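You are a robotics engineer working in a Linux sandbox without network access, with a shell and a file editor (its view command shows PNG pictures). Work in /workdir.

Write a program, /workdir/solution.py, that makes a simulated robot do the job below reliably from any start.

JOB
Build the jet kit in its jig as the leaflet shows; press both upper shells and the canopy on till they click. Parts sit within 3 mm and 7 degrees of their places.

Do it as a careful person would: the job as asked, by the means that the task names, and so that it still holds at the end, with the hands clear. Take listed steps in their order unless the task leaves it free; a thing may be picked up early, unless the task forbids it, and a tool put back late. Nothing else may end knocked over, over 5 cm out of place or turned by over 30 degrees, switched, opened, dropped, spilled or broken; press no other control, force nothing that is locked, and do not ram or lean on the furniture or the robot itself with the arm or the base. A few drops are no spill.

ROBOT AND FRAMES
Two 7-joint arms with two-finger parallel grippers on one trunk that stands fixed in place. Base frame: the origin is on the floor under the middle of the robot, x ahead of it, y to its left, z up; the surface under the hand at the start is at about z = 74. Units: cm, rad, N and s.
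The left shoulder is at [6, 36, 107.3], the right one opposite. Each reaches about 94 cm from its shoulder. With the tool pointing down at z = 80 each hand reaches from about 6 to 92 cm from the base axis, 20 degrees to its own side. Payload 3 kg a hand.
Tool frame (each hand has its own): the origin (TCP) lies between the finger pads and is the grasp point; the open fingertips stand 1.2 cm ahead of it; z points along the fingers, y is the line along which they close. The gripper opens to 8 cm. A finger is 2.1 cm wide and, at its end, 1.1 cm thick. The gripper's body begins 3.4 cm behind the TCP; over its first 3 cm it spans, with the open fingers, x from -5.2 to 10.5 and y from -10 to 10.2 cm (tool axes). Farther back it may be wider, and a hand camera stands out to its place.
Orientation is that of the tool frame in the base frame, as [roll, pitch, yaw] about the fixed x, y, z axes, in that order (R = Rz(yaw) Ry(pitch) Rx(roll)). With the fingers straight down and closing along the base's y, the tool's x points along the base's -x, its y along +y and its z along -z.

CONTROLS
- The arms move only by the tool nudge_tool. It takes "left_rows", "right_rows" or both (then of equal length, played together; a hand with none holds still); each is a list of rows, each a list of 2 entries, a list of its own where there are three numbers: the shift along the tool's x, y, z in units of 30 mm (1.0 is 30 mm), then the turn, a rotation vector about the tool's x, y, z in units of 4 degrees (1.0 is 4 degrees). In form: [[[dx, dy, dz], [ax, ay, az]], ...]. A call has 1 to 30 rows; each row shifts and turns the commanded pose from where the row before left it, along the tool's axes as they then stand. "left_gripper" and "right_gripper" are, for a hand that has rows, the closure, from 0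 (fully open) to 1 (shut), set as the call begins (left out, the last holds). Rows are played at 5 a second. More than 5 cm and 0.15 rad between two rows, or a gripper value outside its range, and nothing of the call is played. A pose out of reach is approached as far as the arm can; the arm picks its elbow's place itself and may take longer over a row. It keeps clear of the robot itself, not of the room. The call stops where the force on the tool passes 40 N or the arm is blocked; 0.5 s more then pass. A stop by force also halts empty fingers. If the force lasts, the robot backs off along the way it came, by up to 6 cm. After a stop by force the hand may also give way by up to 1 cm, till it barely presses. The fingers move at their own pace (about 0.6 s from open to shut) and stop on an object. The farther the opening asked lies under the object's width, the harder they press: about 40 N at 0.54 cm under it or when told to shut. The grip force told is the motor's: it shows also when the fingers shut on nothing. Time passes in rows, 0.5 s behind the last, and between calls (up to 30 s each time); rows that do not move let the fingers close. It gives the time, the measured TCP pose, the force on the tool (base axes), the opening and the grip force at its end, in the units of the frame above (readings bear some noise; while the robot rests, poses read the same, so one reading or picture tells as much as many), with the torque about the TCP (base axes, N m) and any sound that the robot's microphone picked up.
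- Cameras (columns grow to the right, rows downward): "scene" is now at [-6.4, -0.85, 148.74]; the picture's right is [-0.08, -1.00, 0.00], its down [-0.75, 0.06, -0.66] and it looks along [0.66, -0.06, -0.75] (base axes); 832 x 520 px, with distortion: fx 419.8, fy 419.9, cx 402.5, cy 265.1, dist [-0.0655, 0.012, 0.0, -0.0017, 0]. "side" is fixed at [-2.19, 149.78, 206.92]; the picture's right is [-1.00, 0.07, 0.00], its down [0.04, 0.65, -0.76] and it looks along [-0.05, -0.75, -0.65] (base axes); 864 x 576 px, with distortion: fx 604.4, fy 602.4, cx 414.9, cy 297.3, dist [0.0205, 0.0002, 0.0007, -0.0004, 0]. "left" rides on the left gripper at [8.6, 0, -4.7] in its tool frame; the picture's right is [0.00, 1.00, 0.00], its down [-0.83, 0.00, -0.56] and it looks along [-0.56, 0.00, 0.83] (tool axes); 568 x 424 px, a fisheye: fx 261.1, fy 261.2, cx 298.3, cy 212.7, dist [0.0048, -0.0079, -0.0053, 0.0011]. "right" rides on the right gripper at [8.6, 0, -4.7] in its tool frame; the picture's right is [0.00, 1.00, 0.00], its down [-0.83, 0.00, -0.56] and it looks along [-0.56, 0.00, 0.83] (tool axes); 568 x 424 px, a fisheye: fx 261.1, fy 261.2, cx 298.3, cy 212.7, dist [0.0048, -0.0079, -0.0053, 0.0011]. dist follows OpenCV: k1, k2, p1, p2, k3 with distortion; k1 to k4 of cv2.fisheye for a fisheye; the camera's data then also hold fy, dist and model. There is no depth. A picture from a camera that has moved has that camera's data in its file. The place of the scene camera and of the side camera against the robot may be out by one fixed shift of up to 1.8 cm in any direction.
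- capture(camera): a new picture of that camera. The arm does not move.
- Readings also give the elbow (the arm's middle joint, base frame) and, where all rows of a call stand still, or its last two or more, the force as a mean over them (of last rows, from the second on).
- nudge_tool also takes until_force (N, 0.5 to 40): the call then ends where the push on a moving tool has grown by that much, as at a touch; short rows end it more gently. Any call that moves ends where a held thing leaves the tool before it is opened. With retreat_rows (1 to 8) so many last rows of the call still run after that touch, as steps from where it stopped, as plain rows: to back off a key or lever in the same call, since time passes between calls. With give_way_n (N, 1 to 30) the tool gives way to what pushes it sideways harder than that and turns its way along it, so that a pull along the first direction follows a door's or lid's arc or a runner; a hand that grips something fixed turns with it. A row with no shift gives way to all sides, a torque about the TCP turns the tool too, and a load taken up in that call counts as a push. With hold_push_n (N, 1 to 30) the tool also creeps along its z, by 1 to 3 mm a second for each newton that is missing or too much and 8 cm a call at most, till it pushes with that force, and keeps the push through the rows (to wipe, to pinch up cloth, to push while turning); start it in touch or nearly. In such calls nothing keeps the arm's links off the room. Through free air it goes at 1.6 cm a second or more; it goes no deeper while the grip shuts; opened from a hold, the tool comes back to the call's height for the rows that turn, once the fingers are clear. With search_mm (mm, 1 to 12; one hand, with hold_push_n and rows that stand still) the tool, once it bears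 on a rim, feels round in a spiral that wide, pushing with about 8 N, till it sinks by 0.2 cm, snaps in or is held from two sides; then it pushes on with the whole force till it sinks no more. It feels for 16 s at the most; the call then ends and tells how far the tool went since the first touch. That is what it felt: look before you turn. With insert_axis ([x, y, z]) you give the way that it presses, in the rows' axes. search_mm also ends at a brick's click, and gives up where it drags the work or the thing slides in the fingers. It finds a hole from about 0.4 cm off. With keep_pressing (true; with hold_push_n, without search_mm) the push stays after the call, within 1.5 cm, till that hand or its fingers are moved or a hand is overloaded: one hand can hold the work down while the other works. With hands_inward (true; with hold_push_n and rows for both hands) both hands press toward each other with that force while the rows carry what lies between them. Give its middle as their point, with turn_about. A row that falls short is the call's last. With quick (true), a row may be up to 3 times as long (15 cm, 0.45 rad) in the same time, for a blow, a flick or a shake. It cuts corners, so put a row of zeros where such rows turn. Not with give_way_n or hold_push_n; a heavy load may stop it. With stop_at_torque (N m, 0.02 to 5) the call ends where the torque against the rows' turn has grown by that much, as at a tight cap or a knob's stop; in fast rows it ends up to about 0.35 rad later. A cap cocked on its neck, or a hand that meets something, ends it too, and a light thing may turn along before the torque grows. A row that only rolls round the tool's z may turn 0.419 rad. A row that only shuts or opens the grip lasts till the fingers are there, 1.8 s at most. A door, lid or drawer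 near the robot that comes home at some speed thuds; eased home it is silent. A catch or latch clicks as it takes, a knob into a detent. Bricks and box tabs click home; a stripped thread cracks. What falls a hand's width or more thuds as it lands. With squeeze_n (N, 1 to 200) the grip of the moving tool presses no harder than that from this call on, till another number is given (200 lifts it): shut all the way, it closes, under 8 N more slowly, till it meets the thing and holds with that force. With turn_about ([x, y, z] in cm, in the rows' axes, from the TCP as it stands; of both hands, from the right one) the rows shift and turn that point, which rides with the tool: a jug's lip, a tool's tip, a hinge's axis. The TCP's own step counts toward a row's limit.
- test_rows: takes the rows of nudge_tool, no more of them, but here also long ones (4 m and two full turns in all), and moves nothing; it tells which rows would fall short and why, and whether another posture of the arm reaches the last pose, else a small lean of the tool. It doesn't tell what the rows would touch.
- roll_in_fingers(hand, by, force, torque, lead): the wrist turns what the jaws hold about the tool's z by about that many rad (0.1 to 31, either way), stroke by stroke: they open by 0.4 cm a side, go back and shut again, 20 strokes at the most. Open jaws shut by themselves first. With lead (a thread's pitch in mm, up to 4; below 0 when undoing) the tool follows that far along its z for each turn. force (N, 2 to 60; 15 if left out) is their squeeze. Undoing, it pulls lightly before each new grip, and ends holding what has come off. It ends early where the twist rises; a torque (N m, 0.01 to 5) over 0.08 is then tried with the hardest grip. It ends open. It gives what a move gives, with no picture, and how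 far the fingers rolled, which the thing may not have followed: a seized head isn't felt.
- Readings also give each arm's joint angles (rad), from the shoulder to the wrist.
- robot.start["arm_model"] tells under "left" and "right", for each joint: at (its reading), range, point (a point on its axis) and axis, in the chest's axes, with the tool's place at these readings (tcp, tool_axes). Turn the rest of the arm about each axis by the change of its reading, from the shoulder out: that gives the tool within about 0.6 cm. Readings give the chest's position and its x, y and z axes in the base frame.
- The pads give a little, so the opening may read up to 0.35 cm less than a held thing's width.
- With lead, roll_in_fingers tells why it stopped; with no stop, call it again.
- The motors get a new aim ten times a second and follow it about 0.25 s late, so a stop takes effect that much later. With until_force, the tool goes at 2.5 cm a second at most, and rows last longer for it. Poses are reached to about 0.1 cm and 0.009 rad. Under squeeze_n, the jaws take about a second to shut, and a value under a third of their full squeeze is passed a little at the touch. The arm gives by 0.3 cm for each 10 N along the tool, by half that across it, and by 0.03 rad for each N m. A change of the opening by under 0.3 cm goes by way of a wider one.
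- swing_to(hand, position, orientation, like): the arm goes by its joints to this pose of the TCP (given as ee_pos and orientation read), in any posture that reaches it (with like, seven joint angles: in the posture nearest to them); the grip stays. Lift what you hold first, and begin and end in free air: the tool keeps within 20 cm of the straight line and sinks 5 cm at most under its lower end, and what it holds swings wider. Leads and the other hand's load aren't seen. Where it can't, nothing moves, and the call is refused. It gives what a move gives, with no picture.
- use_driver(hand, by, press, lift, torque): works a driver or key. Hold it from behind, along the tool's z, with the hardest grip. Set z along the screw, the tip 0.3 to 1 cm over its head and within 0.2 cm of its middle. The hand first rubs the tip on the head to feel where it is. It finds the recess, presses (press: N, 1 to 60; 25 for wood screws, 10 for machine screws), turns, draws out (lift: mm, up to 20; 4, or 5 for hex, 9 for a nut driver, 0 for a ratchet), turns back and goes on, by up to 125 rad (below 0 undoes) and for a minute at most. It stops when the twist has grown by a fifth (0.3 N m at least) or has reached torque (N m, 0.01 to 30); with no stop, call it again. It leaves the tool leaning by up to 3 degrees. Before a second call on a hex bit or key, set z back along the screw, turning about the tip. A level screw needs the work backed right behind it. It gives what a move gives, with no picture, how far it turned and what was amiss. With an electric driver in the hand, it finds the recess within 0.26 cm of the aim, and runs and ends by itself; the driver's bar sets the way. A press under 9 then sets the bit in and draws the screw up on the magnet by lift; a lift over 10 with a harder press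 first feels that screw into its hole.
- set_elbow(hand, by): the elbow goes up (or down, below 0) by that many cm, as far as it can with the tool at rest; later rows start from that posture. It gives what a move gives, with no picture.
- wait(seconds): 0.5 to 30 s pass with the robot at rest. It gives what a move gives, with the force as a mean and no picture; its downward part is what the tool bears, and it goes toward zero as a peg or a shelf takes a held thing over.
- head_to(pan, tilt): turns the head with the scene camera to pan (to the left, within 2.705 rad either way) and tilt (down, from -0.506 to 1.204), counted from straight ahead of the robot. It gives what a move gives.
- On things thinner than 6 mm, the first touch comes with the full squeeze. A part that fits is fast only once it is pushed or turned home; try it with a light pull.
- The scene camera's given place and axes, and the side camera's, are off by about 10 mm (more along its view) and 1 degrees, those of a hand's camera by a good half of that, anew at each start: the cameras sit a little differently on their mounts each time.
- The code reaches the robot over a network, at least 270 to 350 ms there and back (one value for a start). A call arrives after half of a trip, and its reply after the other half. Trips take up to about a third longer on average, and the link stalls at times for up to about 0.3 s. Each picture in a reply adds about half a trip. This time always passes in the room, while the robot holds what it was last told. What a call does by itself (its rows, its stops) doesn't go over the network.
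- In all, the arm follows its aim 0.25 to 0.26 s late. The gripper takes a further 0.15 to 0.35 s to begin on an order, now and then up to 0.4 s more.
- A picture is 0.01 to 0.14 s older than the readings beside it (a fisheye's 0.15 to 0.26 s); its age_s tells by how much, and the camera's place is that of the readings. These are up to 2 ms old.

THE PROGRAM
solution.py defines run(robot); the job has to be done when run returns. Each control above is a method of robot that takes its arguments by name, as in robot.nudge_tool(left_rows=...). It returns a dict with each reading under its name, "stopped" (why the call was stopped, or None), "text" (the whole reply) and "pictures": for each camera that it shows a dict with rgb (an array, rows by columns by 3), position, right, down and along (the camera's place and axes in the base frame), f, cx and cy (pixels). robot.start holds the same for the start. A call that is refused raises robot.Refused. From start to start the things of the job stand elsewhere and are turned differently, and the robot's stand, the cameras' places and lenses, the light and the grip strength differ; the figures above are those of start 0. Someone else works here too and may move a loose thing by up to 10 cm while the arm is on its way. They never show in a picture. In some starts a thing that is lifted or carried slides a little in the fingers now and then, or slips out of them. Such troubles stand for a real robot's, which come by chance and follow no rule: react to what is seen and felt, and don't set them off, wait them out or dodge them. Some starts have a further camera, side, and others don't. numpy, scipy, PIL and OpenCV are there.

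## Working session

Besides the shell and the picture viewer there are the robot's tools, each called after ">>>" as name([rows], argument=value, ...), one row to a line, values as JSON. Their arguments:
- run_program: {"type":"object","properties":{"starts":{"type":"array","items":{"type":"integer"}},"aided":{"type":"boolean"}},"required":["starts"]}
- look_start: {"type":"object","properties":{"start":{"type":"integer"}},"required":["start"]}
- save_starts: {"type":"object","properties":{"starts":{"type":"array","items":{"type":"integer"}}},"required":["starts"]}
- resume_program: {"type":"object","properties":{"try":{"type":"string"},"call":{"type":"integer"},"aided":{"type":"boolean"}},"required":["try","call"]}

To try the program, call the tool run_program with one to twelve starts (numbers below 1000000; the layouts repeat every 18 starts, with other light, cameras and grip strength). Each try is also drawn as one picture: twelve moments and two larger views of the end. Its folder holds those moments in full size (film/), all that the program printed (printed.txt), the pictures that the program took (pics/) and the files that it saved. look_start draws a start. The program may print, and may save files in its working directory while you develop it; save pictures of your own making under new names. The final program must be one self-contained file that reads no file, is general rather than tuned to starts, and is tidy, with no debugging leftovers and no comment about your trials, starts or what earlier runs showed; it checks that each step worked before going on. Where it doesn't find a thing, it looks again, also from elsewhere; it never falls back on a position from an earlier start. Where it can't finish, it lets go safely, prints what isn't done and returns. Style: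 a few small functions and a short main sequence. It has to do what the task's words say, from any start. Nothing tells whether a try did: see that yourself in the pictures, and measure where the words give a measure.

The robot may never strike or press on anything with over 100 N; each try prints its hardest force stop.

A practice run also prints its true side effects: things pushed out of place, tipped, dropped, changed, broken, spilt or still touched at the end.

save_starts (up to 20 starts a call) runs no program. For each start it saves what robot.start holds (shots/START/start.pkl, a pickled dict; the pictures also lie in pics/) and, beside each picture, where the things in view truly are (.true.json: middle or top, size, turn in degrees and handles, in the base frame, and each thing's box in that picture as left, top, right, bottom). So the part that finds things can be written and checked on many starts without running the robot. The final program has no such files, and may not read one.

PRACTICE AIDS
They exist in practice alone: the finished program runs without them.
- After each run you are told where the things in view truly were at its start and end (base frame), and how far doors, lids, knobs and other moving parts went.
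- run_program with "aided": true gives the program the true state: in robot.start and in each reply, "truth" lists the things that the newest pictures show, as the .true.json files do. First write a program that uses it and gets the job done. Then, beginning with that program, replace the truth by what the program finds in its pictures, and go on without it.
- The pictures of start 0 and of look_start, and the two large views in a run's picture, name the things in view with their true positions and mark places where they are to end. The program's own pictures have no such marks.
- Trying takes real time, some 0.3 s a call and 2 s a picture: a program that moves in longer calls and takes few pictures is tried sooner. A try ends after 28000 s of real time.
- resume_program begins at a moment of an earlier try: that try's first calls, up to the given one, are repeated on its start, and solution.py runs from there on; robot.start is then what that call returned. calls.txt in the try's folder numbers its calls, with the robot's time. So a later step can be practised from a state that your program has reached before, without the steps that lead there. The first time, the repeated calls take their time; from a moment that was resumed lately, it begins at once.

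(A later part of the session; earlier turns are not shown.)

>>> run_program(starts=[72,73,75,76,81,82,85,89], aided=true)

```text
start 72: the program ran to its end; ended at 1613 s after 833 calls; force stops 0; side effects: none; picture: runs/033_start72/film.png
truly, at the start (base frame, cm): nose ballast middle [56.5, 39.0, 74.7], turned -143.0 degrees; cockpit tub middle [46.5, -14.4, 75.0], turned 83.0 degrees; ejection seat middle [47.3, 2.2, 75.5], turned -3.0 degrees; ejection seat middle [47.2, -8.3, 75.5], turned -111.0 degrees; air intake middle [64.4, 16.6, 76.1], turned -160.0 degrees; jet engine middle [54.5, -11.2, 76.0], turned 180.0 degrees; exhaust nozzle middle [53.0, -29.1, 76.1], turned 18.0 degrees; port kit wing middle [72.8, -31.0, 76.7], turned -90.0 degrees; tail fin middle [52.5, -42.0, 77.9], turned -90.0 degrees; air intake middle [57.7, 7.1, 76.1], turned -148.0 degrees; jet engine middle [54.5, -21.0, 76.0], turned 180.0 degrees; exhaust nozzle middle [53.0, -34.9, 76.1], turned 18.0 degrees; starboard kit wing middle [71.7, -41.0, 76.7], turned -90.0 degrees; tail fin middle [57.3, -42.0, 77.9], turned -90.0 degrees; spar carrier middle [72.7, 22.0, 76.2], turned -90.0 degrees; tailplane middle [71.9, 35.8, 75.9], turned -151.0 degrees
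truly, at the end (base frame, cm): nose ballast middle [56.5, 39.0, 74.7], turned -143.0 degrees; cockpit tub middle [46.5, -14.4, 75.0], turned 83.0 degrees; ejection seat middle [47.3, 2.2, 75.5], turned -3.0 degrees; ejection seat middle [47.2, -8.3, 75.5], turned -111.0 degrees; air intake middle [64.5, 16.5, 76.1], turned -160.0 degrees; jet engine middle [54.6, -11.2, 76.0], turned 180.0 degrees; exhaust nozzle middle [53.0, -29.1, 76.1], turned 163.0 degrees; port kit wing middle [72.9, -31.0, 76.7], turned -90.0 degrees; tail fin middle [52.5, -42.0, 77.9], turned -90.0 degrees; air intake middle [57.7, 7.1, 76.1], turned -148.0 degrees; jet engine middle [54.5, -21.0, 76.0], turned 180.0 degrees; exhaust nozzle middle [53.0, -34.9, 76.1], turned 163.0 degrees; starboard kit wing middle [71.7, -41.0, 76.7], turned -90.0 degrees; tail fin middle [57.3, -42.0, 77.9], turned -90.0 degrees; spar carrier middle [72.4, 22.4, 76.2], turned -90.0 degrees; tailplane middle [65.7, -17.5, 78.3], turned -89.0 degrees
The tailplane needs another try: the tailplane did not come up.
The spar needs another try: the spar does not go in.
The spar needs another try: the spar does not go in.
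The spar needs another try: the spar does not go in.
The spar needs another try: the spar does not go in.
The spar needs another try: the spar does not go in.
The spar needs another try: the spar does not sit in the fingers as it should.
The spar needs another try: the spar does not go in.
The spar needs another try: the spar does not go in.
Stopped: the spar could not be fitted. Not fitted: tub, ballast, seat, seat, intake, intake, engine, engine, spar, front shell, rear shell, fin, fin, canopy, nozzle, nozzle, nose cone, starboard wing, port wing.

start 73: the program ran to its end; ended at 405 s after 185 calls; force stops 0; side effects: none; picture: runs/033_start73/film.png
truly, at the start (base frame, cm): nose ballast middle [67.8, -6.4, 75.7], turned 107.0 degrees; cockpit tub middle [73.5, 38.5, 76.0], turned -64.0 degrees; ejection seat middle [73.6, 33.2, 76.5], turned 176.0 degrees; ejection seat middle [80.2, -13.4, 76.5], turned -169.0 degrees; air intake middle [64.5, 34.7, 76.1], turned -15.0 degrees; jet engine middle [64.5, -1.2, 76.0], turned -180.0 degrees; exhaust nozzle middle [63.0, -19.1, 76.1], turned 18.0 degrees; port kit wing middle [82.8, -21.0, 76.7], turned -90.0 degrees; tail fin middle [62.5, -31.9, 77.9], turned -90.0 degrees; air intake middle [64.9, 14.8, 76.1], turned 73.0 degrees; jet engine middle [64.5, -11.0, 76.0], turned -180.0 degrees; exhaust nozzle middle [63.0, -24.9, 76.1], turned 18.0 degrees; starboard kit wing middle [81.7, -31.0, 76.7], turned -90.0 degrees; tail fin middle [67.3, -31.9, 77.9], turned -90.0 degrees; spar carrier middle [89.9, 32.0, 76.2], turned -70.0 degrees; tailplane middle [88.0, 48.1, 75.3], turned -145.0 degrees
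truly, at the end (base frame, cm): nose ballast middle [67.8, -6.4, 75.7], turned 107.0 degrees; cockpit tub middle [73.5, 38.5, 76.0], turned -64.0 degrees; ejection seat middle [73.6, 33.2, 76.5], turned 176.0 degrees; ejection seat middle [80.2, -13.4, 76.5], turned -169.0 degrees; air intake middle [64.5, 34.7, 76.1], turned -15.0 degrees; jet engine middle [64.5, -1.2, 76.0], turned -180.0 degrees; exhaust nozzle middle [63.0, -19.1, 76.1], turned 18.0 degrees; port kit wing middle [82.8, -21.0, 76.7], turned -90.0 degrees; tail fin middle [62.5, -31.9, 77.9], turned -90.0 degrees; air intake middle [64.9, 14.8, 76.1], turned 73.0 degrees; jet engine middle [64.5, -11.0, 76.0], turned -180.0 degrees; exhaust nozzle middle [63.0, -24.9, 76.1], turned 18.0 degrees; starboard kit wing middle [81.7, -31.0, 76.7], turned -90.0 degrees; tail fin middle [67.3, -31.9, 77.9], turned -90.0 degrees; spar carrier middle [89.9, 32.0, 76.2], turned -70.0 degrees; tailplane middle [88.0, 48.1, 75.3], turned -145.0 degrees
The tailplane needs another try: no hand gets to where it is needed.
The tailplane needs another try: no hand gets to where it is needed.
The tailplane needs another try: no hand gets to where it is needed.
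The tailplane needs another try: no hand gets to where it is needed.
The tailplane needs another try: no hand gets to where it is needed.
The tailplane needs another try: no hand gets to where it is needed.
The tailplane needs another try: no hand gets to where it is needed.
The tailplane needs another try: no hand gets to where it is needed.
Stopped: the tailplane could not be fitted. Not fitted: tub, ballast, seat, seat, intake, intake, engine, engine, tailplane, spar, front shell, rear shell, fin, fin, canopy, nozzle, nozzle, nose cone, starboard wing, port wing.

start 75: the program ran to its end; ended at 1259 s after 581 calls; force stops 0; side effects: none; picture: runs/033_start75/film.png
truly, at the start (base frame, cm): nose ballast middle [38.8, 12.8, 75.7], turned 0.0 degrees; cockpit tub middle [34.0, 7.0, 76.0], turned -1.0 degrees; ejection seat middle [64.2, 6.9, 76.5], turned 120.0 degrees; ejection seat middle [33.6, -28.6, 76.5], turned -10.0 degrees; air intake middle [58.1, 46.4, 75.1], turned 155.0 degrees; jet engine middle [39.5, -6.2, 76.0], turned -180.0 degrees; exhaust nozzle middle [38.0, -24.1, 76.1], turned 18.0 degrees; port kit wing middle [57.8, -26.0, 76.7], turned -90.0 degrees; tail fin middle [37.5, -36.9, 77.9], turned -90.0 degrees; air intake middle [31.1, 14.4, 74.7], turned 65.0 degrees; jet engine middle [39.5, -16.0, 76.0], turned -180.0 degrees; exhaust nozzle middle [38.0, -29.9, 76.1], turned 18.0 degrees; starboard kit wing middle [56.7, -36.0, 76.7], turned -90.0 degrees; tail fin middle [42.3, -36.9, 77.9], turned -90.0 degrees; spar carrier middle [55.6, 27.6, 76.2], turned 112.0 degrees; tailplane middle [56.7, 37.1, 75.9], turned -90.0 degrees
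truly, at the end (base frame, cm): nose ballast middle [38.9, 12.8, 75.7], turned 0.0 degrees; cockpit tub middle [34.1, 7.0, 76.0], turned -1.0 degrees; ejection seat middle [64.3, 7.0, 76.5], turned 120.0 degrees; ejection seat middle [33.7, -28.6, 76.5], turned -10.0 degrees; air intake middle [58.1, 46.4, 75.1], turned 155.0 degrees; jet engine middle [39.6, -6.2, 76.0], turned -180.0 degrees; exhaust nozzle middle [52.4, -15.2, 78.7], turned 180.0 degrees; port kit wing middle [40.7, -1.4, 78.4], turned -90.0 degrees; tail fin middle [48.1, -11.1, 83.3], turned -90.0 degrees; air intake middle [31.1, 14.4, 74.7], turned 65.0 degrees; jet engine middle [39.6, -16.0, 76.0], turned 0.0 degrees; exhaust nozzle middle [49.0, -15.2, 78.7], turned 1.0 degrees; starboard kit wing middle [60.7, -1.4, 78.4], turned -90.0 degrees; tail fin middle [53.3, -11.1, 83.3], turned -90.0 degrees; spar carrier middle [50.7, -0.3, 78.8], turned 90.0 degrees; tailplane middle [50.7, -13.1, 78.5], turned -90.0 degrees
The jet is built.

start 76: the program ran to its end; ended at 1283 s after 607 calls; force stops 0; side effects: none; picture: runs/033_start76/film.png
truly, at the start (base frame, cm): nose ballast middle [40.7, 21.3, 75.7], turned -57.0 degrees; cockpit tub middle [38.8, 11.5, 76.0], turned -29.0 degrees; ejection seat middle [43.2, 39.6, 76.5], turned 37.0 degrees; ejection seat middle [54.7, 42.1, 76.5], turned 144.0 degrees; air intake middle [46.9, 20.8, 76.1], turned -33.0 degrees; jet engine middle [44.5, 3.8, 76.0], turned 180.0 degrees; exhaust nozzle middle [43.0, -14.1, 76.1], turned 18.0 degrees; port kit wing middle [62.8, -16.0, 76.7], turned -90.0 degrees; tail fin middle [42.5, -27.0, 77.9], turned -90.0 degrees; air intake middle [48.3, 36.2, 76.1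], turned 33.0 degrees; jet engine middle [44.5, -6.0, 76.0], turned 180.0 degrees; exhaust nozzle middle [43.0, -19.9, 76.1], turned 18.0 degrees; starboard kit wing middle [61.7, -26.0, 76.7], turned -90.0 degrees; tail fin middle [47.3, -27.0, 77.9], turned -90.0 degrees; spar carrier middle [74.2, 35.9, 75.7], turned -75.0 degrees; tailplane middle [60.7, 57.9, 74.9], turned 133.0 degrees
truly, at the end (base frame, cm): nose ballast middle [40.8, 21.3, 75.7], turned -57.0 degrees; cockpit tub middle [38.9, 11.5, 76.0], turned -29.0 degrees; ejection seat middle [43.2, 39.6, 76.5], turned 37.0 degrees; ejection seat middle [54.7, 42.1, 76.5], turned 144.0 degrees; air intake middle [47.0, 20.9, 76.1], turned -33.0 degrees; jet engine middle [44.6, 3.8, 76.0], turned -180.0 degrees; exhaust nozzle middle [57.4, -5.2, 78.7], turned 180.0 degrees; port kit wing middle [45.7, 8.6, 78.4], turned -90.0 degrees; tail fin middle [53.1, -1.2, 83.3], turned -90.0 degrees; air intake middle [48.4, 36.2, 76.1], turned 33.0 degrees; jet engine middle [44.6, -6.0, 76.0], turned -180.0 degrees; exhaust nozzle middle [54.0, -5.3, 78.7], turned 180.0 degrees; starboard kit wing middle [65.7, 8.6, 78.4], turned -91.0 degrees; tail fin middle [58.3, -1.2, 83.3], turned -90.0 degrees; spar carrier middle [55.7, 9.7, 78.8], turned -90.0 degrees; tailplane middle [55.7, -3.1, 78.5], turned -90.0 degrees
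The jet is built.

start 81: the program ran to its end; ended at 309 s after 145 calls; force stops 0; side effects: none; picture: runs/033_start81/film.png
truly, at the start (base frame, cm): nose ballast middle [69.0, 22.9, 75.7], turned -145.0 degrees; cockpit tub middle [65.8, 2.1, 76.0], turned -170.0 degrees; ejection seat middle [78.9, 17.2, 76.5], turned 28.0 degrees; ejection seat middle [63.2, -2.5, 76.5], turned -141.0 degrees; air intake middle [73.5, 40.0, 74.7], turned -10.0 degrees; jet engine middle [64.5, -11.2, 76.0], turned 180.0 degrees; exhaust nozzle middle [63.0, -29.1, 76.1], turned 18.0 degrees; port kit wing middle [82.8, -31.0, 76.7], turned -90.0 degrees; tail fin middle [62.5, -42.0, 77.9], turned -90.0 degrees; air intake middle [83.0, 12.7, 76.1], turned 77.0 degrees; jet engine middle [64.5, -21.0, 76.0], turned 180.0 degrees; exhaust nozzle middle [63.0, -34.9, 76.1], turned 18.0 degrees; starboard kit wing middle [81.7, -41.0, 76.7], turned -90.0 degrees; tail fin middle [67.3, -42.0, 77.9], turned -90.0 degrees; spar carrier middle [82.7, 22.0, 76.2], turned -90.0 degrees; tailplane middle [89.2, 39.1, 75.4], turned 39.0 degrees
truly, at the end (base frame, cm): nose ballast middle [69.0, 22.9, 75.7], turned -145.0 degrees; cockpit tub middle [65.8, 2.1, 76.0], turned -170.0 degrees; ejection seat middle [78.9, 17.2, 76.5], turned 28.0 degrees; ejection seat middle [63.2, -2.5, 76.5], turned -141.0 degrees; air intake middle [73.5, 40.0, 74.7], turned -10.0 degrees; jet engine middle [64.5, -11.2, 76.0], turned 180.0 degrees; exhaust nozzle middle [63.0, -29.1, 76.1], turned 18.0 degrees; port kit wing middle [82.8, -31.0, 76.7], turned -90.0 degrees; tail fin middle [62.5, -42.0, 77.9], turned -90.0 degrees; air intake middle [83.0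, 12.7, 76.1], turned 77.0 degrees; jet engine middle [64.5, -21.0, 76.0], turned 180.0 degrees; exhaust nozzle middle [63.0, -34.9, 76.1], turned 18.0 degrees; starboard kit wing middle [81.7, -41.0, 76.7], turned -90.0 degrees; tail fin middle [67.3, -42.0, 77.9], turned -90.0 degrees; spar carrier middle [82.7, 22.0, 76.2], turned -90.0 degrees; tailplane middle [89.2, 39.1, 75.4], turned 39.0 degrees
The tailplane needs another try: no hand gets to where it is needed.
The tailplane needs another try: no hand gets to where it is needed.
The tailplane needs another try: no hand gets to where it is needed.
The tailplane needs another try: no hand gets to where it is needed.
The tailplane needs another try: no hand gets to where it is needed.
The tailplane needs another try: no hand gets to where it is needed.
The tailplane needs another try: no hand gets to where it is needed.
The tailplane needs another try: no hand gets to where it is needed.
Stopped: the tailplane could not be fitted. Not fitted: tub, ballast, seat, seat, intake, intake, engine, engine, tailplane, spar, front shell, rear shell, fin, fin, canopy, nozzle, nozzle, nose cone, starboard wing, port wing.

start 82: the program ran to its end; ended at 1328 s after 622 calls; force stops 1, the hardest at 40 N; side effects: none; picture: runs/033_start82/film.png
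truly, at the start (base frame, cm): nose ballast middle [30.7, -8.2, 75.7], turned -143.0 degrees; cockpit tub middle [26.4, 13.0, 75.0], turned -90.0 degrees; ejection seat middle [38.4, 32.1, 76.5], turned -107.0 degrees; ejection seat middle [47.6, -13.3, 76.5], turned -91.0 degrees; air intake middle [55.0, 19.6, 76.1], turned 2.0 degrees; jet engine middle [34.5, -1.2, 76.0], turned 180.0 degrees; exhaust nozzle middle [33.0, -19.1, 76.1], turned 18.0 degrees; port kit wing middle [52.8, -21.0, 76.7], turned -90.0 degrees; tail fin middle [32.5, -32.0, 77.9], turned -90.0 degrees; air intake middle [36.4, 11.1, 76.1], turned 130.0 degrees; jet engine middle [34.5, -11.0, 76.0], turned 180.0 degrees; exhaust nozzle middle [33.0, -24.9, 76.1], turned 18.0 degrees; starboard kit wing middle [51.7, -31.0, 76.7], turned -90.0 degrees; tail fin middle [37.3, -32.0, 77.9], turned -90.0 degrees; spar carrier middle [53.3, 33.1, 76.2], turned -104.0 degrees; tailplane middle [51.7, 42.0, 75.9], turned -90.0 degrees
truly, at the end (base frame, cm): nose ballast middle [30.8, -8.3, 75.7], turned -144.0 degrees; cockpit tub middle [26.4, 13.0, 75.0], turned -90.0 degrees; ejection seat middle [38.5, 32.0, 76.5], turned -107.0 degrees; ejection seat middle [47.6, -13.4, 76.5], turned -92.0 degrees; air intake middle [55.0, 19.4, 76.1], turned 2.0 degrees; jet engine middle [34.5, -1.3, 76.0], turned 0.0 degrees; exhaust nozzle middle [52.9, 0.8, 76.1], turned 126.0 degrees; port kit wing middle [52.8, -21.1, 76.7], turned -90.0 degrees; tail fin middle [43.1, -6.3, 83.3], turned -90.0 degrees; air intake middle [36.5, 10.9, 76.1], turned 130.0 degrees; jet engine middle [34.5, -11.1, 76.0], turned 0.0 degrees; exhaust nozzle middle [32.7, -28.0, 76.1], turned 177.0 degrees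; starboard kit wing middle [51.7, -31.1, 76.7], turned -90.0 degrees; tail fin middle [48.1, -6.3, 83.3], turned -90.0 degrees; spar carrier middle [45.5, 4.6, 78.8], turned 90.0 degrees; tailplane middle [45.4, -8.2, 78.5], turned -91.0 degrees
The nozzle needs another try: the fingers did not close on the nozzle.
The nozzle needs another try: the right hand did not get through.
The nozzle needs another try: the fingers did not close on the nozzle.
The nozzle needs another try: the fingers did not close on the nozzle.
The nozzle needs another try: the fingers did not close on the nozzle.
The nozzle needs another try: no grip takes the part to its place.
The nozzle needs another try: no grip takes the part to its place.
Stopped: the nozzle could not be fitted. Not fitted: tub, ballast, seat, seat, intake, intake, engine, engine, nozzle, nozzle, nose cone, starboard wing, port wing.

start 85: the program ran to its end; ended at 1692 s after 807 calls; force stops 0; side effects: none; picture: runs/033_start85/film.png
truly, at the start (base frame, cm): nose ballast middle [31.4, 0.2, 75.7], turned 9.0 degrees; cockpit tub middle [29.3, 16.7, 76.0], turned 165.0 degrees; ejection seat middle [27.4, -0.1, 75.5], turned -78.0 degrees; ejection seat middle [58.4, 33.3, 76.5], turned -170.0 degrees; air intake middle [52.5, 30.3, 76.1], turned 2.0 degrees; jet engine middle [34.5, 3.8, 76.0], turned 180.0 degrees; exhaust nozzle middle [33.0, -14.1, 76.1], turned 18.0 degrees; port kit wing middle [52.8, -16.0, 76.7], turned -90.0 degrees; tail fin middle [32.5, -27.0, 77.9], turned -90.0 degrees; air intake middle [46.0, 42.6, 76.1], turned 107.0 degrees; jet engine middle [34.5, -6.0, 76.0], turned 180.0 degrees; exhaust nozzle middle [33.0, -19.9, 76.1], turned 18.0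 degrees; starboard kit wing middle [51.7, -26.0, 76.7], turned -90.0 degrees; tail fin middle [37.3, -27.0, 77.9], turned -90.0 degrees; spar carrier middle [52.7, 37.0, 76.2], turned -90.0 degrees; tailplane middle [51.6, 55.8, 75.1], turned 1.0 degrees
truly, at the end (base frame, cm): nose ballast middle [31.4, 0.6, 75.7], turned 9.0 degrees; cockpit tub middle [29.3, 17.1, 76.0], turned 165.0 degrees; ejection seat middle [27.4, -0.1, 75.5], turned -78.0 degrees; ejection seat middle [58.4, 33.7, 76.5], turned -170.0 degrees; air intake middle [52.4, 30.7, 76.1], turned 2.0 degrees; jet engine middle [34.5, 4.2, 76.0], turned 0.0 degrees; exhaust nozzle middle [47.2, -4.9, 78.7], turned 180.0 degrees; port kit wing middle [35.5, 9.0, 78.4], turned -90.0 degrees; tail fin middle [42.9, -0.8, 83.3], turned -90.0 degrees; air intake middle [46.0, 43.0, 76.1], turned 107.0 degrees; jet engine middle [34.5, -5.6, 76.0], turned 0.0 degrees; exhaust nozzle middle [43.8, -4.9, 78.7], turned 180.0 degrees; starboard kit wing middle [55.6, 8.9, 78.4], turned -91.0 degrees; tail fin middle [48.1, -0.8, 83.3], turned -90.0 degrees; spar carrier middle [45.5, 10.1, 78.8], turned -91.0 degrees; tailplane middle [45.5, -2.7, 78.5], turned -90.0 degrees
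The nozzle needs another try: the nozzle does not sit in the fingers as it should.
The nozzle needs another try: the nozzle does not go in.
The nozzle needs another try: the nozzle does not go in.
The jet is built.

start 89: the program ran to its end; ended at 472 s after 212 calls; force stops 0; side effects: none; picture: runs/033_start89/film.png
truly, at the start (base frame, cm): nose ballast middle [60.5, 39.2, 74.7], turned 132.0 degrees; cockpit tub middle [61.4, -3.0, 76.0], turned -62.0 degrees; ejection seat middle [92.1, 17.0, 76.5], turned 133.0 degrees; ejection seat middle [55.5, -15.4, 75.5], turned -51.0 degrees; air intake middle [67.8, 21.1, 76.1], turned 133.0 degrees; jet engine middle [64.5, -11.2, 76.0], turned -180.0 degrees; exhaust nozzle middle [63.0, -29.1, 76.1], turned 18.0 degrees; port kit wing middle [82.8, -31.0, 76.7], turned -90.0 degrees; tail fin middle [62.5, -41.9, 77.9], turned -90.0 degrees; air intake middle [88.3, 5.3, 76.1], turned 30.0 degrees; jet engine middle [64.5, -21.0, 76.0], turned -180.0 degrees; exhaust nozzle middle [63.0, -34.9, 76.1], turned 18.0 degrees; starboard kit wing middle [81.7, -41.0, 76.7], turned -90.0 degrees; tail fin middle [67.3, -41.9, 77.9], turned -90.0 degrees; spar carrier middle [75.3, 22.9, 76.2], turned -2.0 degrees; tailplane middle [82.2, 41.7, 75.0], turned -34.0 degrees
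truly, at the end (base frame, cm): nose ballast middle [60.5, 39.2, 74.7], turned 132.0 degrees; cockpit tub middle [61.4, -3.0, 76.0], turned -62.0 degrees; ejection seat middle [92.1, 17.0, 76.5], turned 133.0 degrees; ejection seat middle [60.5, -16.0, 76.5], turned -51.0 degrees; air intake middle [67.8, 21.1, 76.1], turned 133.0 degrees; jet engine middle [64.5, -11.2, 76.0], turned -180.0 degrees; exhaust nozzle middle [63.0, -29.1, 76.1], turned 18.0 degrees; port kit wing middle [82.8, -31.0, 76.7], turned -90.0 degrees; tail fin middle [62.5, -41.9, 77.9], turned -90.0 degrees; air intake middle [88.3, 5.3, 76.1], turned 30.0 degrees; jet engine middle [64.5, -21.0, 76.0], turned -180.0 degrees; exhaust nozzle middle [63.0, -34.9, 76.1], turned 18.0 degrees; starboard kit wing middle [81.7, -41.0, 76.7], turned -90.0 degrees; tail fin middle [67.3, -41.9, 77.9], turned -90.0 degrees; spar carrier middle [75.3, 22.9, 76.2], turned -2.0 degrees; tailplane middle [82.2, 41.7, 75.0], turned -34.0 degrees
The tailplane needs another try: no hand gets to where it is needed.
The tailplane needs another try: no hand gets to where it is needed.
The tailplane needs another try: no hand gets to where it is needed.
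The tailplane needs another try: no hand gets to where it is needed.
The tailplane needs another try: no hand gets to where it is needed.
The tailplane needs another try: no hand gets to where it is needed.
The tailplane needs another try: no hand gets to where it is needed.
The tailplane needs another try: no hand gets to where it is needed.
Stopped: the tailplane could not be fitted. Not fitted: tub, ballast, seat, seat, intake, intake, engine, engine, tailplane, spar, front shell, rear shell, fin, fin, canopy, nozzle, nozzle, nose cone, starboard wing, port wing.
```

```bash
cd /workdir; ./lg 033_start75 | cut -c1-120
```

```text
44 mat [50.5, 5.02, 75.0] [-0.01 -0.02 -0.03|0.0 -0.0 0.0] missing []
44 --- 8 tailplane
50 aside rear shell right w2.3 tcp[6.57 0.   4.48] lean12/12 c2.8 from[23.8 12.7  0. ]
61 gap rear shell -0.28 (-0.1 -0.5 0.4) [-0.00 -0.06 -0.01|-0.3 -0.0 0.3]
62 held rear shell 0.54 0.98 [0.05 -0.05 0.11|0.5 0.6 0.2]
75   located TRUE[-0.    0.07 -0.01] dyaw-0 tilt0/0
75 plan left w2.4 tcp[-0.    0.    2.38] lean0/0 c1.2 from[-33.5   6.1   0. ]
88 gap tailplane -0.13 (0.1 0.8 0.4) [-0.06 0.02 0.02|-0.0 -0.2 -0.5]
89   inhand TRUE[0.02 0.1  0.  ] dyaw-0 tilt0/0
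89 held tailplane 0.57 0.85 [0.04 0.01 0.01|-0.0 -0.4 0.1]
92   inhand TRUE[0.01 0.01 0.03] dyaw0 tilt0/0
92 track tailplane 267 q0.47 q0.49 [-0.14 0.03 0.13|0.2 0.5 0.3]
98 touch tailplane [-0.00 0.05 -0.10|-0.3 -0.3 -0.0] (0.3 0.0 1.5)
106 sits tailplane q0.59 q0.59 [-0.02 0.03 0.02|-0.2 -0.2 -0.0]
106 => OK tailplane TRUE[-0.02  0.01 -0.02] dyaw-0 tilt0/0 cpu56 real321
106 --- 9 spar
112   located TRUE[0.05 0.01 0.02] dyaw-180 tilt0/0
112 plan left w2.8 tcp[-0.  -0.   2.6] lean0/0 c0.9 from[-22.6   5.1   0. ]
125 gap spar -0.11 (-0.4 0.7 0.6) [0.06 -0.01 0.06|-0.2 0.1 -0.1]
126   inhand TRUE[0.05 0.01 0.  ] dyaw-180 tilt0/0
126 held spar 0.80 0.72 [-0.04 -0.01 0.00|-0.2 0.1 -0.2]
129   inhand TRUE[ 0.03  0.03 -0.02] dyaw180 tilt0/0
129 track spar 137 q0.67 q0.00 
135 touch spar [-0.02 -0.05 0.04|0.2 -0.4 -0.2] (0.3 -0.5 0.1)
143 sits spar q0.45 q0.45 [-0.02 -0.02 0.03|-0.1 -0.2 -0.0]
143 => OK spar TRUE[-0.01 -0.02  0.02] dyaw-180 tilt0/0 cpu60 real365
155 sits tailplane q0.60 q0.60 [-0.01 0.03 0.01|-0.2 -0.2 0.0]
155 sits spar q0.62 q0.63 [-0.05 -0.02 -0.02|-0.2 0.3 0.1]
155 --- 10 front shell
161 plan right w3.9 tcp[-0.89  0.    2.32] lean6/6 c0.8 from[-30.3 -13.    0. ]
176 gap front shell -0.13 (0.0 0.0 -0.4) [-0.06 0.03 -0.03|-0.1 -0.0 -0.1]
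177 held front shell 0.49 0.48 [0.02 -0.05 0.02|0.5 -0.2 -0.2]
180 track front shell 239 q0.67 q0.00 
184 touch front shell [-0.11 0.00 2.05|0.0 -0.1 -0.1] (-0.7 -1.7 1.4)
185 settle [-0.17 0.02 2.00|0.1 0.2 -0.2] (-0.3 -1.0 3.4)
186 touch front shell [-0.24 0.04 1.98|0.1 0.4 0.1] (-0.3 -0.4 2.0)
187 rub [0.15 0.05 1.73|-0.0 -0.1 -0.0] (0.5 -0.3 -0.7)
188 touch front shell [0.02 0.01 0.14|-0.0 -0.1 0.1] (1.0 -0.9 0.8)
189 HEARD ['heard: snap']
189 press front shell [0.04 0.02 0.03|0.1 -0.1 0.1] (-0.8 -0.6 0.8)
197 sits front shell q0.50 q0.50 [0.04 -0.01 0.03|-0.1 0.2 -0.0]
197 => OK front shell  cpu68 real437
197 --- 11 rear shell
203 plan left w2.3 tcp[6.8 0.  4.3] lean0/0 c0.8 from[23.7 -0.3  0. ]
218 gap rear shell -0.30 (0.3 -0.6 0.3) [0.07 0.05 -0.02|0.3 0.0 0.2]
219 held rear shell 0.52 0.88 [-0.01 0.03 0.06|-0.2 0.1 0.2]
222 track rear shell 201 q0.59 q0.58 [-0.00 -0.00 0.00|0.0 0.0 -0.0]
225 touch rear shell [0.02 0.08 1.29|0.3 -0.0 0.0] (-0.4 0.3 1.0)
226 settle [0.03 0.07 1.27|0.3 -0.0 0.0] (-0.4 1.0 4.7)
227 touch rear shell [0.03 0.07 1.29|0.3 -0.0 0.0] (0.2 0.1 0.7)
228 rub [-0.10 -0.07 1.29|0.1 0.2 -0.0] (-2.0 3.8 4.2)
229 touch rear shell [-0.12 -0.05 1.33|0.2 0.5 -0.1] (-0.5 -0.2 1.6)
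230 settle [-0.10 -0.04 1.30|0.2 0.6 -0.0] (-0.9 -0.1 3.7)
231 touch rear shell [-0.04 -0.03 1.25|0.2 0.6 -0.1] (-0.8 -0.3 1.0)
232 rub [0.01 0.08 0.13|0.1 0.2 -0.1] (0.8 -1.0 3.4)
233 HEARD ['heard: snap']
233 touch rear shell [-0.02 0.03 0.06|0.1 0.2 0.0] (-0.4 -0.6 0.5)
241 sits rear shell q0.40 q0.40 [-0.06 0.01 0.07|-0.0 -0.2 -0.1]
241 => OK rear shell  cpu73 real498
241 --- 12 fin
249   located TRUE[ 0.11 -0.07 -0.01] dyaw-1 tilt0/0
249 plan left w0.4 tcp[0.87 0.   3.99] lean12/12 c1.0 from[41.3 -8.1  0. ]
260 gap fin -0.15 (-0.2 0.3 -0.2) [-0.02 -0.03 -0.06|0.0 -0.2 -0.1]
261   inhand TRUE[ 0.13 -0.01  0.01] dyaw0 tilt0/0
261 held fin 0.35 0.64 [0.03 0.00 0.01|-0.3 -0.2 0.1]
264   inhand TRUE[ 0.05 -0.   -0.03] dyaw0 tilt0/0
264 track fin 73 q0.52 q0.53 [0.02 0.04 0.00|0.8 0.1 0.9]
268 touch fin [0.04 -0.04 0.81|0.1 0.1 0.0] (1.0 -0.4 0.9)
269 settle [0.06 -0.01 0.76|0.1 0.1 -0.1] (-0.9 0.3 4.5)
270 touch fin [0.06 -0.01 0.78|0.2 0.1 -0.0] (-0.4 -0.1 1.7)
271 rub [-0.00 -0.05 0.78|-0.2 0.2 -0.1] (-0.1 0.3 3.9)
272 touch fin [0.01 -0.03 0.07|-0.3 0.1 -0.0] (0.7 -0.9 0.8)
280 sits fin q0.30 q0.29 [-0.02 0.01 0.10|-2.9 -0.4 1.1]
280 => OK fin TRUE[-0.05  0.2   0.06] dyaw0 tilt4/0 cpu77 real549
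280 --- 13 fin
286   located TRUE[ 0.02  0.   -0.01] dyaw1 tilt0/0
286 plan left w0.4 tcp[0.95 0.   3.91] lean6/6 c0.7 from[ 41.3 -13.    0. ]
296 gap fin -0.14 (-1.6 0.5 0.6) [0.11 0.02 0.08|0.0 -0.3 0.3]
297   inhand TRUE[0.03 0.04 0.02] dyaw0 tilt0/0
297 held fin 0.36 0.59 [-0.03 0.01 -0.01|-0.0 -0.0 0.2]
300   inhand TRUE[0.06 0.05 0.03] dyaw1 tilt0/0
300 track fin 64 q0.60 q0.61 [0.04 0.00 0.01|-0.1 -0.6 -0.2]
303 touch fin [0.04 -0.01 0.82|0.1 0.1 -0.1] (0.6 0.6 0.4)
304 settle [0.05 -0.00 0.78|0.1 0.1 -0.2] (-0.5 1.0 3.2)
305 touch fin [0.06 -0.03 0.79|0.1 0.1 -0.1] (0.7 0.2 0.6)
306 rub [-0.11 -0.09 0.49|-0.0 0.2 -0.1] (-0.2 3.0 -1.0)
307 touch fin [-0.08 -0.02 0.50|0.1 0.1 -0.1] (1.8 1.0 -0.3)
308 settle [-0.08 0.01 0.01|0.1 0.2 -0.1] (-0.3 1.3 3.8)
309 touch fin [-0.08 0.02 0.03|0.1 0.1 -0.1] (1.2 1.3 0.5)
317 sits fin q0.33 q0.32 [-0.03 -0.02 0.08|0.0 -0.5 0.6]
317 => OK fin TRUE[-0.07 -0.01  0.06] dyaw-0 tilt0/0 cpu80 real596
317 --- 14 canopy
323 plan right w3.1 tcp[ 0.3 -0.   1.8] lean0/0 c1.0 from[-13.2   9.2  -0. ]
332 gap canopy -0.20 (-0.6 -1.1 0.0) [-0.04 -0.00 0.01|0.1 -0.0 -0.0]
333 held canopy 0.63 0.75 [-0.03 -0.03 0.01|-0.2 -0.1 -0.2]
336 track canopy 120 q0.79 q0.00 
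341 HEARD ['heard: snap']
341 touch canopy [0.10 0.05 -0.09|-0.3 -0.1 -0.1] (0.9 -0.1 0.2)
349 sits canopy q0.66 q0.66 [0.00 -0.02 -0.04|-2.2 -0.5 -0.0]
349 => OK canopy  cpu86 real636
349 --- 15 nozzle
355   located TRUE[ 0.03 -0.02 -0.  ] dyaw135 tilt90/0
355 plan left w2.3 tcp[ 1.91 -0.2   1.12] lean26/26 c3.7 from[ 27.7 -12.5   1.1]
367 gap nozzle -0.18 (0.2 -0.9 0.7) [0.01 -0.01 -0.04|-0.1 0.2 0.1]
368   inhand TRUE[-0.05  0.03 -0.01] dyaw93 tilt90/0
368 held nozzle 0.63 0.65 [0.00 0.02 0.02|0.0 -0.0 -0.3]
371   inhand TRUE[-0.01  0.06  0.  ] dyaw95 tilt91/0
371 track nozzle 72 q0.51 q0.53 [-0.00 0.02 0.02|0.0 0.7 -0.2]
378 touch nozzle [-0.11 -0.00 -0.02|-0.1 -0.2 0.4] (-0.6 0.1 -0.7)
386 sits nozzle q0.41 q0.33 [0.05 0.04 0.13|-2.8 7.5 0.5]
386 => OK nozzle TRUE[-0.02  0.05 -0.15] dyaw90 tilt90/0 cpu98 real696
386 --- 16 nozzle
392   located TRUE[ 0.03  0.06 -0.  ] dyaw135 tilt90/0
392 plan right w2.2 tcp[2.2 0.  1.1] lean36/36 c8.5 from[ 33.6 -12.5   1.1]
403 gap nozzle -0.12 (-0.3 0.1 0.4) [0.02 0.01 0.02|-0.0 0.3 -0.0]
404   inhand TRUE[ 0.08  0.04 -0.02] dyaw87 tilt90/0
404 held nozzle 0.58 0.73 [0.09 0.05 -0.02|0.0 0.0 -0.1]
407   inhand TRUE[ 0.04 -0.04  0.02] dyaw86 tilt90/0
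407 track nozzle 70 q0.66 q0.00 
413 touch nozzle [0.63 -0.02 0.14|-0.3 -0.1 -0.4] (-0.3 -1.5 -0.1)
414 settle [0.55 0.03 0.15|-0.3 -0.2 -0.4] (0.1 -4.1 0.1)
415 touch nozzle [0.52 0.03 0.15|-0.4 -0.0 -0.3] (0.2 -1.1 -0.1)
416 touch nozzle [0.51 0.04 0.13|-0.4 -0.0 -0.3] (-0.9 -0.7 0.4)
417 settle [0.44 0.04 0.14|-0.3 -0.2 -0.5] (-0.9 -4.0 -0.2)
418 touch nozzle [-0.20 0.04 0.16|-0.3 -0.1 -0.4] (0.2 0.1 -0.8)
427 sits nozzle q0.43 q0.32 [0.17 0.08 0.09|-3.0 9.5 -3.1]
427 => OK nozzle TRUE[ 0.02 -0.08 -0.16] dyaw93 tilt90/0 cpu108 real763
427 --- 17 nose cone
433 plan right w3.4 tcp[-1.5   0.    0.95] lean0/0 c1.1 from[-15.5 -13.    1.7]
443 gap nose cone -0.17 (-0.1 0.5 -0.1) [0.05 0.00 0.05|-0.1 -0.0 0.2]
444 held nose cone 0.61 0.68 [-0.08 -0.06 0.04|0.0 -0.6 0.1]
447 track nose cone 83 q0.64 q0.65 [-0.01 0.00 -0.00|-0.1 0.0 0.0]
452 touch nose cone [0.11 -0.07 0.00|0.2 -0.2 0.0] (-0.1 2.0 -0.4)
460 sits nose cone q0.59 q0.61 [0.03 -0.02 -0.08|-0.9 -0.6 -0.2]
460 => OK nose cone  cpu112 real806
460 --- 18 starboard wing
466 spar [0.13 0.02 -0.00|0.2 0.0 0.3] [-0.00 -0.09 -0.02|0.1 0.2 0.0]
472   located TRUE[ 0.09 -0.04 -0.04] dyaw-0 tilt0/0
472 plan right w6.3 tcp[1.58 4.23 0.8 ] lean0/0 c1.3 from[39.8  0.6  1.7]
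483 gap starboard wing -0.17 (-0.8 -0.6 0.0) [-0.01 -0.04 -0.02|0.0 -0.1 0.4]
484   inhand TRUE[-0.07 -0.04  0.  ] dyaw0 tilt0/0
484 held starboard wing 0.74 0.90 [-0.04 -0.00 0.03|0.3 0.9 0.2]
487   inhand TRUE[-0.03  0.01 -0.06] dyaw-0 tilt0/0
487 track starboard wing 140 q0.65 q0.67 [0.04 0.05 -0.03|0.2 0.6 -0.0]
493 touch starboard wing [-0.23 -0.02 0.07|-0.0 -0.2 -0.4] (0.8 -0.6 0.0)
501 sits starboard wing q0.68 q0.68 [-0.28 -0.06 0.03|-2.4 -0.8 -0.1]
501 => OK starboard wing TRUE[-0.25 -0.08 -0.26] dyaw-0 tilt2/0 cpu118 real866
501 --- 19 port wing
507 spar [-0.05 -0.04 0.00|-1.3 0.0 0.2] [0.06 -0.02 -0.02|-1.2 0.2 0.3]
513   located TRUE[ 0.07 -0.06 -0.04] dyaw0 tilt0/0
513 plan right w6.3 tcp[ 1.58 -4.23  0.8 ] lean0/1 c1.3 from[29.8 13.1  1.7]
526 gap port wing -0.14 (0.2 -0.9 0.0) [-0.03 -0.06 0.01|-0.0 0.1 -0.1]
527   inhand TRUE[ 0.01 -0.09 -0.03] dyaw0 tilt0/0
527 held port wing 0.75 0.89 [-0.03 -0.01 0.01|-0.1 0.1 -0.3]
530   inhand TRUE[-0.06 -0.1  -0.02] dyaw-1 tilt1/1
530 track port wing 141 q0.84 q0.00 
538 touch port wing [-0.28 0.16 -0.04|0.2 0.2 0.2] (-1.2 0.4 0.0)
546 sits port wing q0.81 q0.81 [-0.26 0.13 0.06|2.6 -0.4 -0.3]
546 => OK port wing TRUE[-0.25  0.16 -0.34] dyaw-0 tilt1/1 cpu123 real930
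550 pressed front shell [-0.09 -0.04 0.95|-0.1 -0.1 0.1] ['snap', 'snap', 'snap']
558 pressed rear shell [0.06 -0.01 1.02|-0.0 0.0 -0.2] ['snap', 'snap', 'snap']
566 pressed canopy [-0.08 -0.09 1.12|0.1 0.4 -0.3] ['snap', 'snap', 'snap']
579 sits fin q0.38 q0.38 [-0.24 0.02 0.04|-1.6 -0.4 -0.6]
579 sits fin q0.40 q0.40 [-0.24 0.14 0.01|-0.6 -0.6 -0.6]
579 sits nozzle q0.52 q0.53 [-0.03 -0.03 0.09|0.7 3.9 -0.8]
579 sits nozzle q0.44 q0.47 [0.05 -0.05 -0.17|-13.1 -1.0 -0.7]
579 sits nose cone q0.63 q0.63 [-0.01 0.04 -0.13|-1.0 -0.6 0.3]
579 sits starboard wing q0.74 q0.76 [-0.11 0.17 0.19|-0.3 0.2 -0.6]
579 sits port wing q0.81 q0.82 [-0.26 0.13 -0.03|2.1 -0.0 -0.3]
579 !! The jet is built.
581 end rss444 pics137 cpu131 real978
```

View /workdir/runs/033_start75/film.png

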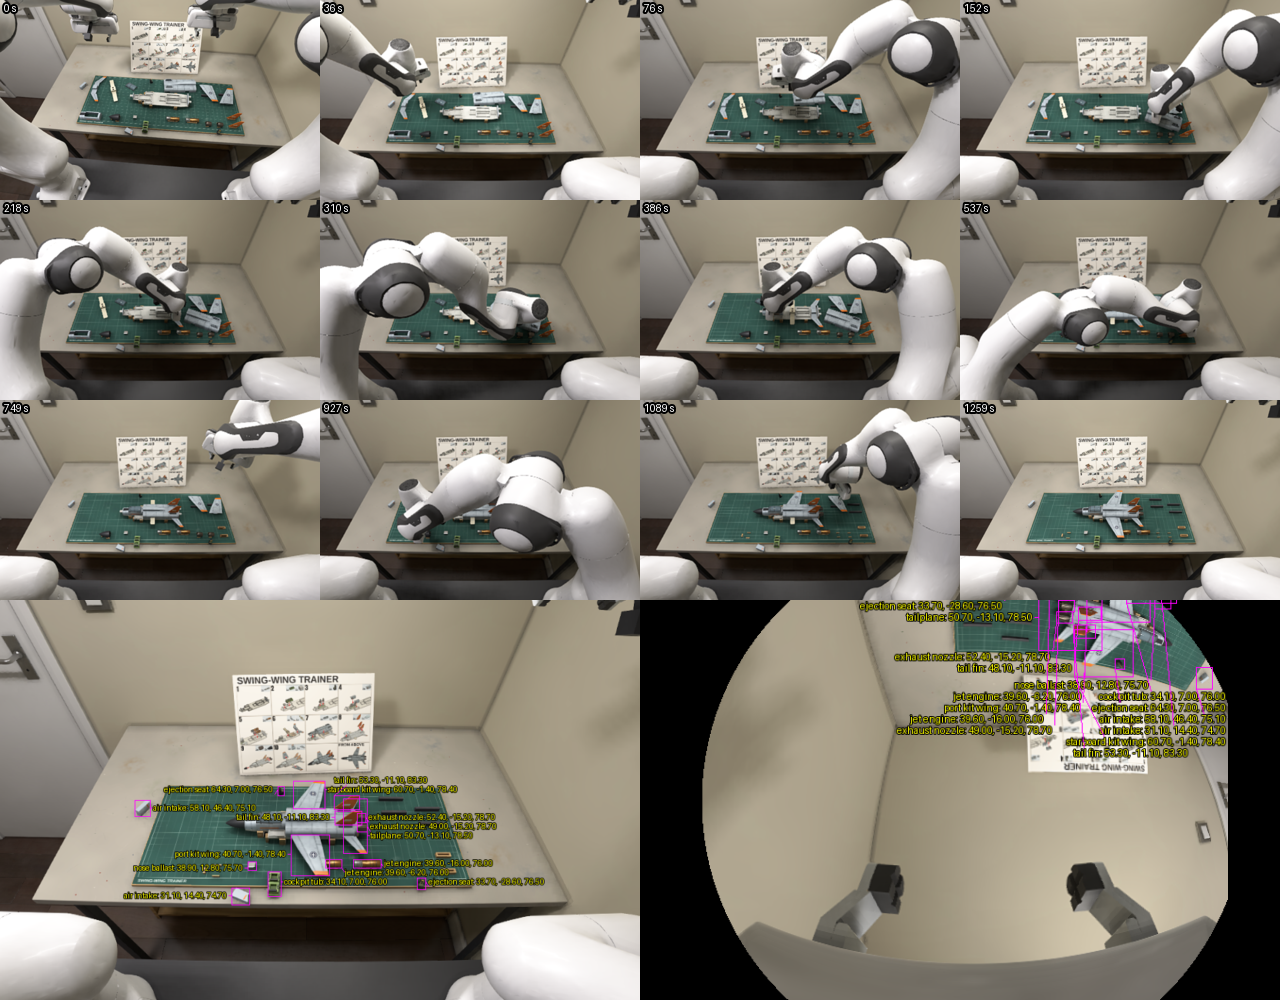

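```bash
cd /workdir; ./lg 033_start72 44 330 'misfit|^[0-9]+ (found)|located $|inhand $|settle' | cut -c1-110 | head -70
```

```text
44 mat [65.54, -0.02, 75.0] [-0.01 -0.00 -0.04|0.0 -0.1 0.0] missing []
44 --- 8 tailplane
50 close rear shell q0.47
50 aside rear shell right w2.2 tcp[7.03 0.   4.48] lean12/12 c3.3 from[ 2.6 11.5  0. ]
63 gap rear shell -0.30 (0.9 0.4 0.2) [-0.03 -0.06 0.00|-0.3 0.4 -0.0]
64 held rear shell 0.51 0.91 [0.03 -0.05 0.05|0.1 -0.0 0.3]
77 close tailplane q0.61
77   located TRUE[-0.   -0.01 -0.01] dyaw0 tilt0/0
77 plan left w2.4 tcp[-0.11  0.    2.49] lean6/6 c1.5 from[-36.5   7.6   0. ]
88 gap tailplane -0.12 (-0.9 -0.5 0.0) [0.07 0.06 -0.07|0.3 0.2 -0.0]
89   inhand TRUE[-0.13  0.   -0.01] dyaw-0 tilt0/0
89 held tailplane 0.60 0.78 [-0.03 0.05 0.03|0.5 0.0 -0.0]
90 !! The tailplane needs another try: the tailplane did not come up.
104 review tailplane q0.64 0.12
104 review spar q0.75 0.15
110 close tailplane q0.61
110   located TRUE[-0.06  0.07 -0.01] dyaw0 tilt0/0
110 plan left w2.4 tcp[-0.    0.    2.38] lean0/0 c2.7 from[-36.5   7.7   0. ]
120 gap tailplane -0.10 (-0.1 -0.3 -0.8) [0.06 0.04 0.04|0.4 0.0 0.1]
121   inhand TRUE[-0.08  0.07 -0.01] dyaw0 tilt0/0
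121 held tailplane 0.66 0.77 [-0.04 0.05 0.02|0.3 0.1 0.0]
124   inhand TRUE[-0.09 -0.03  0.02] dyaw-0 tilt0/0
124 track tailplane 301 q0.60 q0.61 [0.02 -0.00 -0.02|-0.0 0.0 0.0]
127 touch tailplane [0.15 0.15 0.32|0.1 -0.1 0.1] (-0.4 0.2 0.8)
129 touch tailplane [0.07 0.04 0.19|-0.3 -0.1 -0.3] (-1.8 -0.6 2.5)
130 rub [-0.05 -0.00 -0.22|-0.3 -0.1 -0.3] (0.4 -1.4 2.3)
131 touch tailplane [-0.04 0.03 -0.25|-0.3 0.0 -0.3] (-0.9 0.4 2.7)
141 sits tailplane q0.64 q0.64 [0.06 -0.00 -0.15|0.1 2.4 -0.1]
141 => OK tailplane TRUE[ 0.12 -0.   -0.21] dyaw-0 tilt3/0 cpu61 real357
141 --- 9 spar
147 close rear shell q0.47
147 aside rear shell left w2.3 tcp[6.57 0.   4.48] lean12/12 c2.7 from[-6.8 12.   0. ]
161 gap rear shell -0.26 (0.2 0.0 0.0) [-0.04 -0.03 0.01|-0.2 -0.4 0.2]
162 held rear shell 0.38 0.74 [0.01 0.00 -0.00|-0.2 -0.5 0.1]
173 close spar q0.67
173   located TRUE[-0.03 -0.02  0.03] dyaw-0 tilt0/0
173 plan left w2.8 tcp[-0.  -0.   2.6] lean0/0 c0.9 from[-22.    7.2  -0. ]
186 gap spar -0.12 (0.6 0.5 -0.1) [0.00 -0.01 -0.04|-0.2 0.2 0.1]
187   inhand TRUE[-0.   -0.01  0.03] dyaw0 tilt0/0
187 held spar 0.75 0.77 [-0.04 -0.00 -0.00|-0.2 0.2 -0.0]
190   inhand TRUE[ 0.06 -0.05 -0.04] dyaw-0 tilt0/0
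190 track spar 138 q0.79 q0.00 
195 touch spar [-0.00 -0.04 0.73|-0.1 0.0 -0.3] (0.2 0.4 0.1)
197 touch spar [0.03 0.03 0.48|-0.1 0.0 -0.3] (-0.6 -0.6 1.2)
198 rub [0.03 -0.02 0.47|0.1 -0.1 -0.3] (-1.3 0.1 5.0)
199 touch spar [0.03 0.00 0.48|-0.1 0.0 -0.3] (-0.9 0.0 0.1)
201 touch spar [0.03 0.01 0.48|0.1 -0.0 -0.3] (0.0 -1.2 0.0)
202 rub [-0.09 0.03 0.48|0.2 0.1 -0.3] (1.3 0.3 3.4)
203 touch spar [-0.07 -0.00 0.49|-0.0 -0.0 -0.3] (0.4 0.0 -0.1)
205 touch spar [-0.04 0.03 0.49|0.1 -0.0 -0.3] (-0.6 0.2 0.4)
206 rub [0.06 -0.05 0.47|-0.0 -0.0 -0.3] (-2.7 -0.5 5.3)
207 touch spar [0.09 -0.06 0.48|-0.0 -0.0 -0.3] (-0.2 -0.4 0.0)
209 touch spar [0.07 -0.03 0.48|-0.0 0.1 -0.3] (0.6 -0.2 0.0)
210 rub [0.09 0.07 0.47|0.1 0.1 -0.3] (-0.6 -0.7 3.9)
211 touch spar [-0.02 0.05 0.48|0.1 0.2 -0.3] (0.4 -0.4 0.5)
213 touch spar [-0.06 0.08 0.48|0.1 0.2 -0.3] (0.1 0.0 1.3)
215   inhand TRUE[0.01 0.02 0.04] dyaw0 tilt0/0
215 track spar 138 q0.74 q0.00 
215 host [-0.16 0.16 0.00|-0.0 0.0 -0.7]
221 touch spar [-0.28 -0.01 0.47|-0.3 0.2 -0.1] (0.2 -0.1 0.6)
223 touch spar [-0.26 -0.01 0.47|-0.3 0.2 -0.1] (-0.2 -0.5 0.5)
224 rub [0.07 -0.13 0.43|-0.3 0.3 0.0] (-1.2 1.2 3.9)
225 touch spar [0.11 -0.08 0.44|-0.3 0.2 -0.1] (-0.5 -0.5 -0.1)
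227 touch spar [0.06 -0.06 0.46|-0.3 0.2 -0.1] (0.0 0.0 -0.1)
228 rub [-0.02 0.05 0.49|-0.3 0.2 -0.1] (-1.6 -0.7 2.1)
229 touch spar [-0.10 0.07 0.46|-0.3 0.2 -0.1] (-1.1 0.2 0.7)
231 touch spar [-0.06 0.07 0.45|-0.3 0.2 -0.1] (0.3 0.0 0.5)
232 rub [-0.06 -0.05 0.46|-0.2 0.3 0.0] (0.4 1.5 4.0)
233 touch spar [-0.04 -0.08 0.47|-0.3 0.2 -0.1] (-0.1 0.7 1.9)
235 touch spar [-0.03 -0.03 0.46|-0.1 0.3 0.1] (0.5 -0.1 1.0)
```

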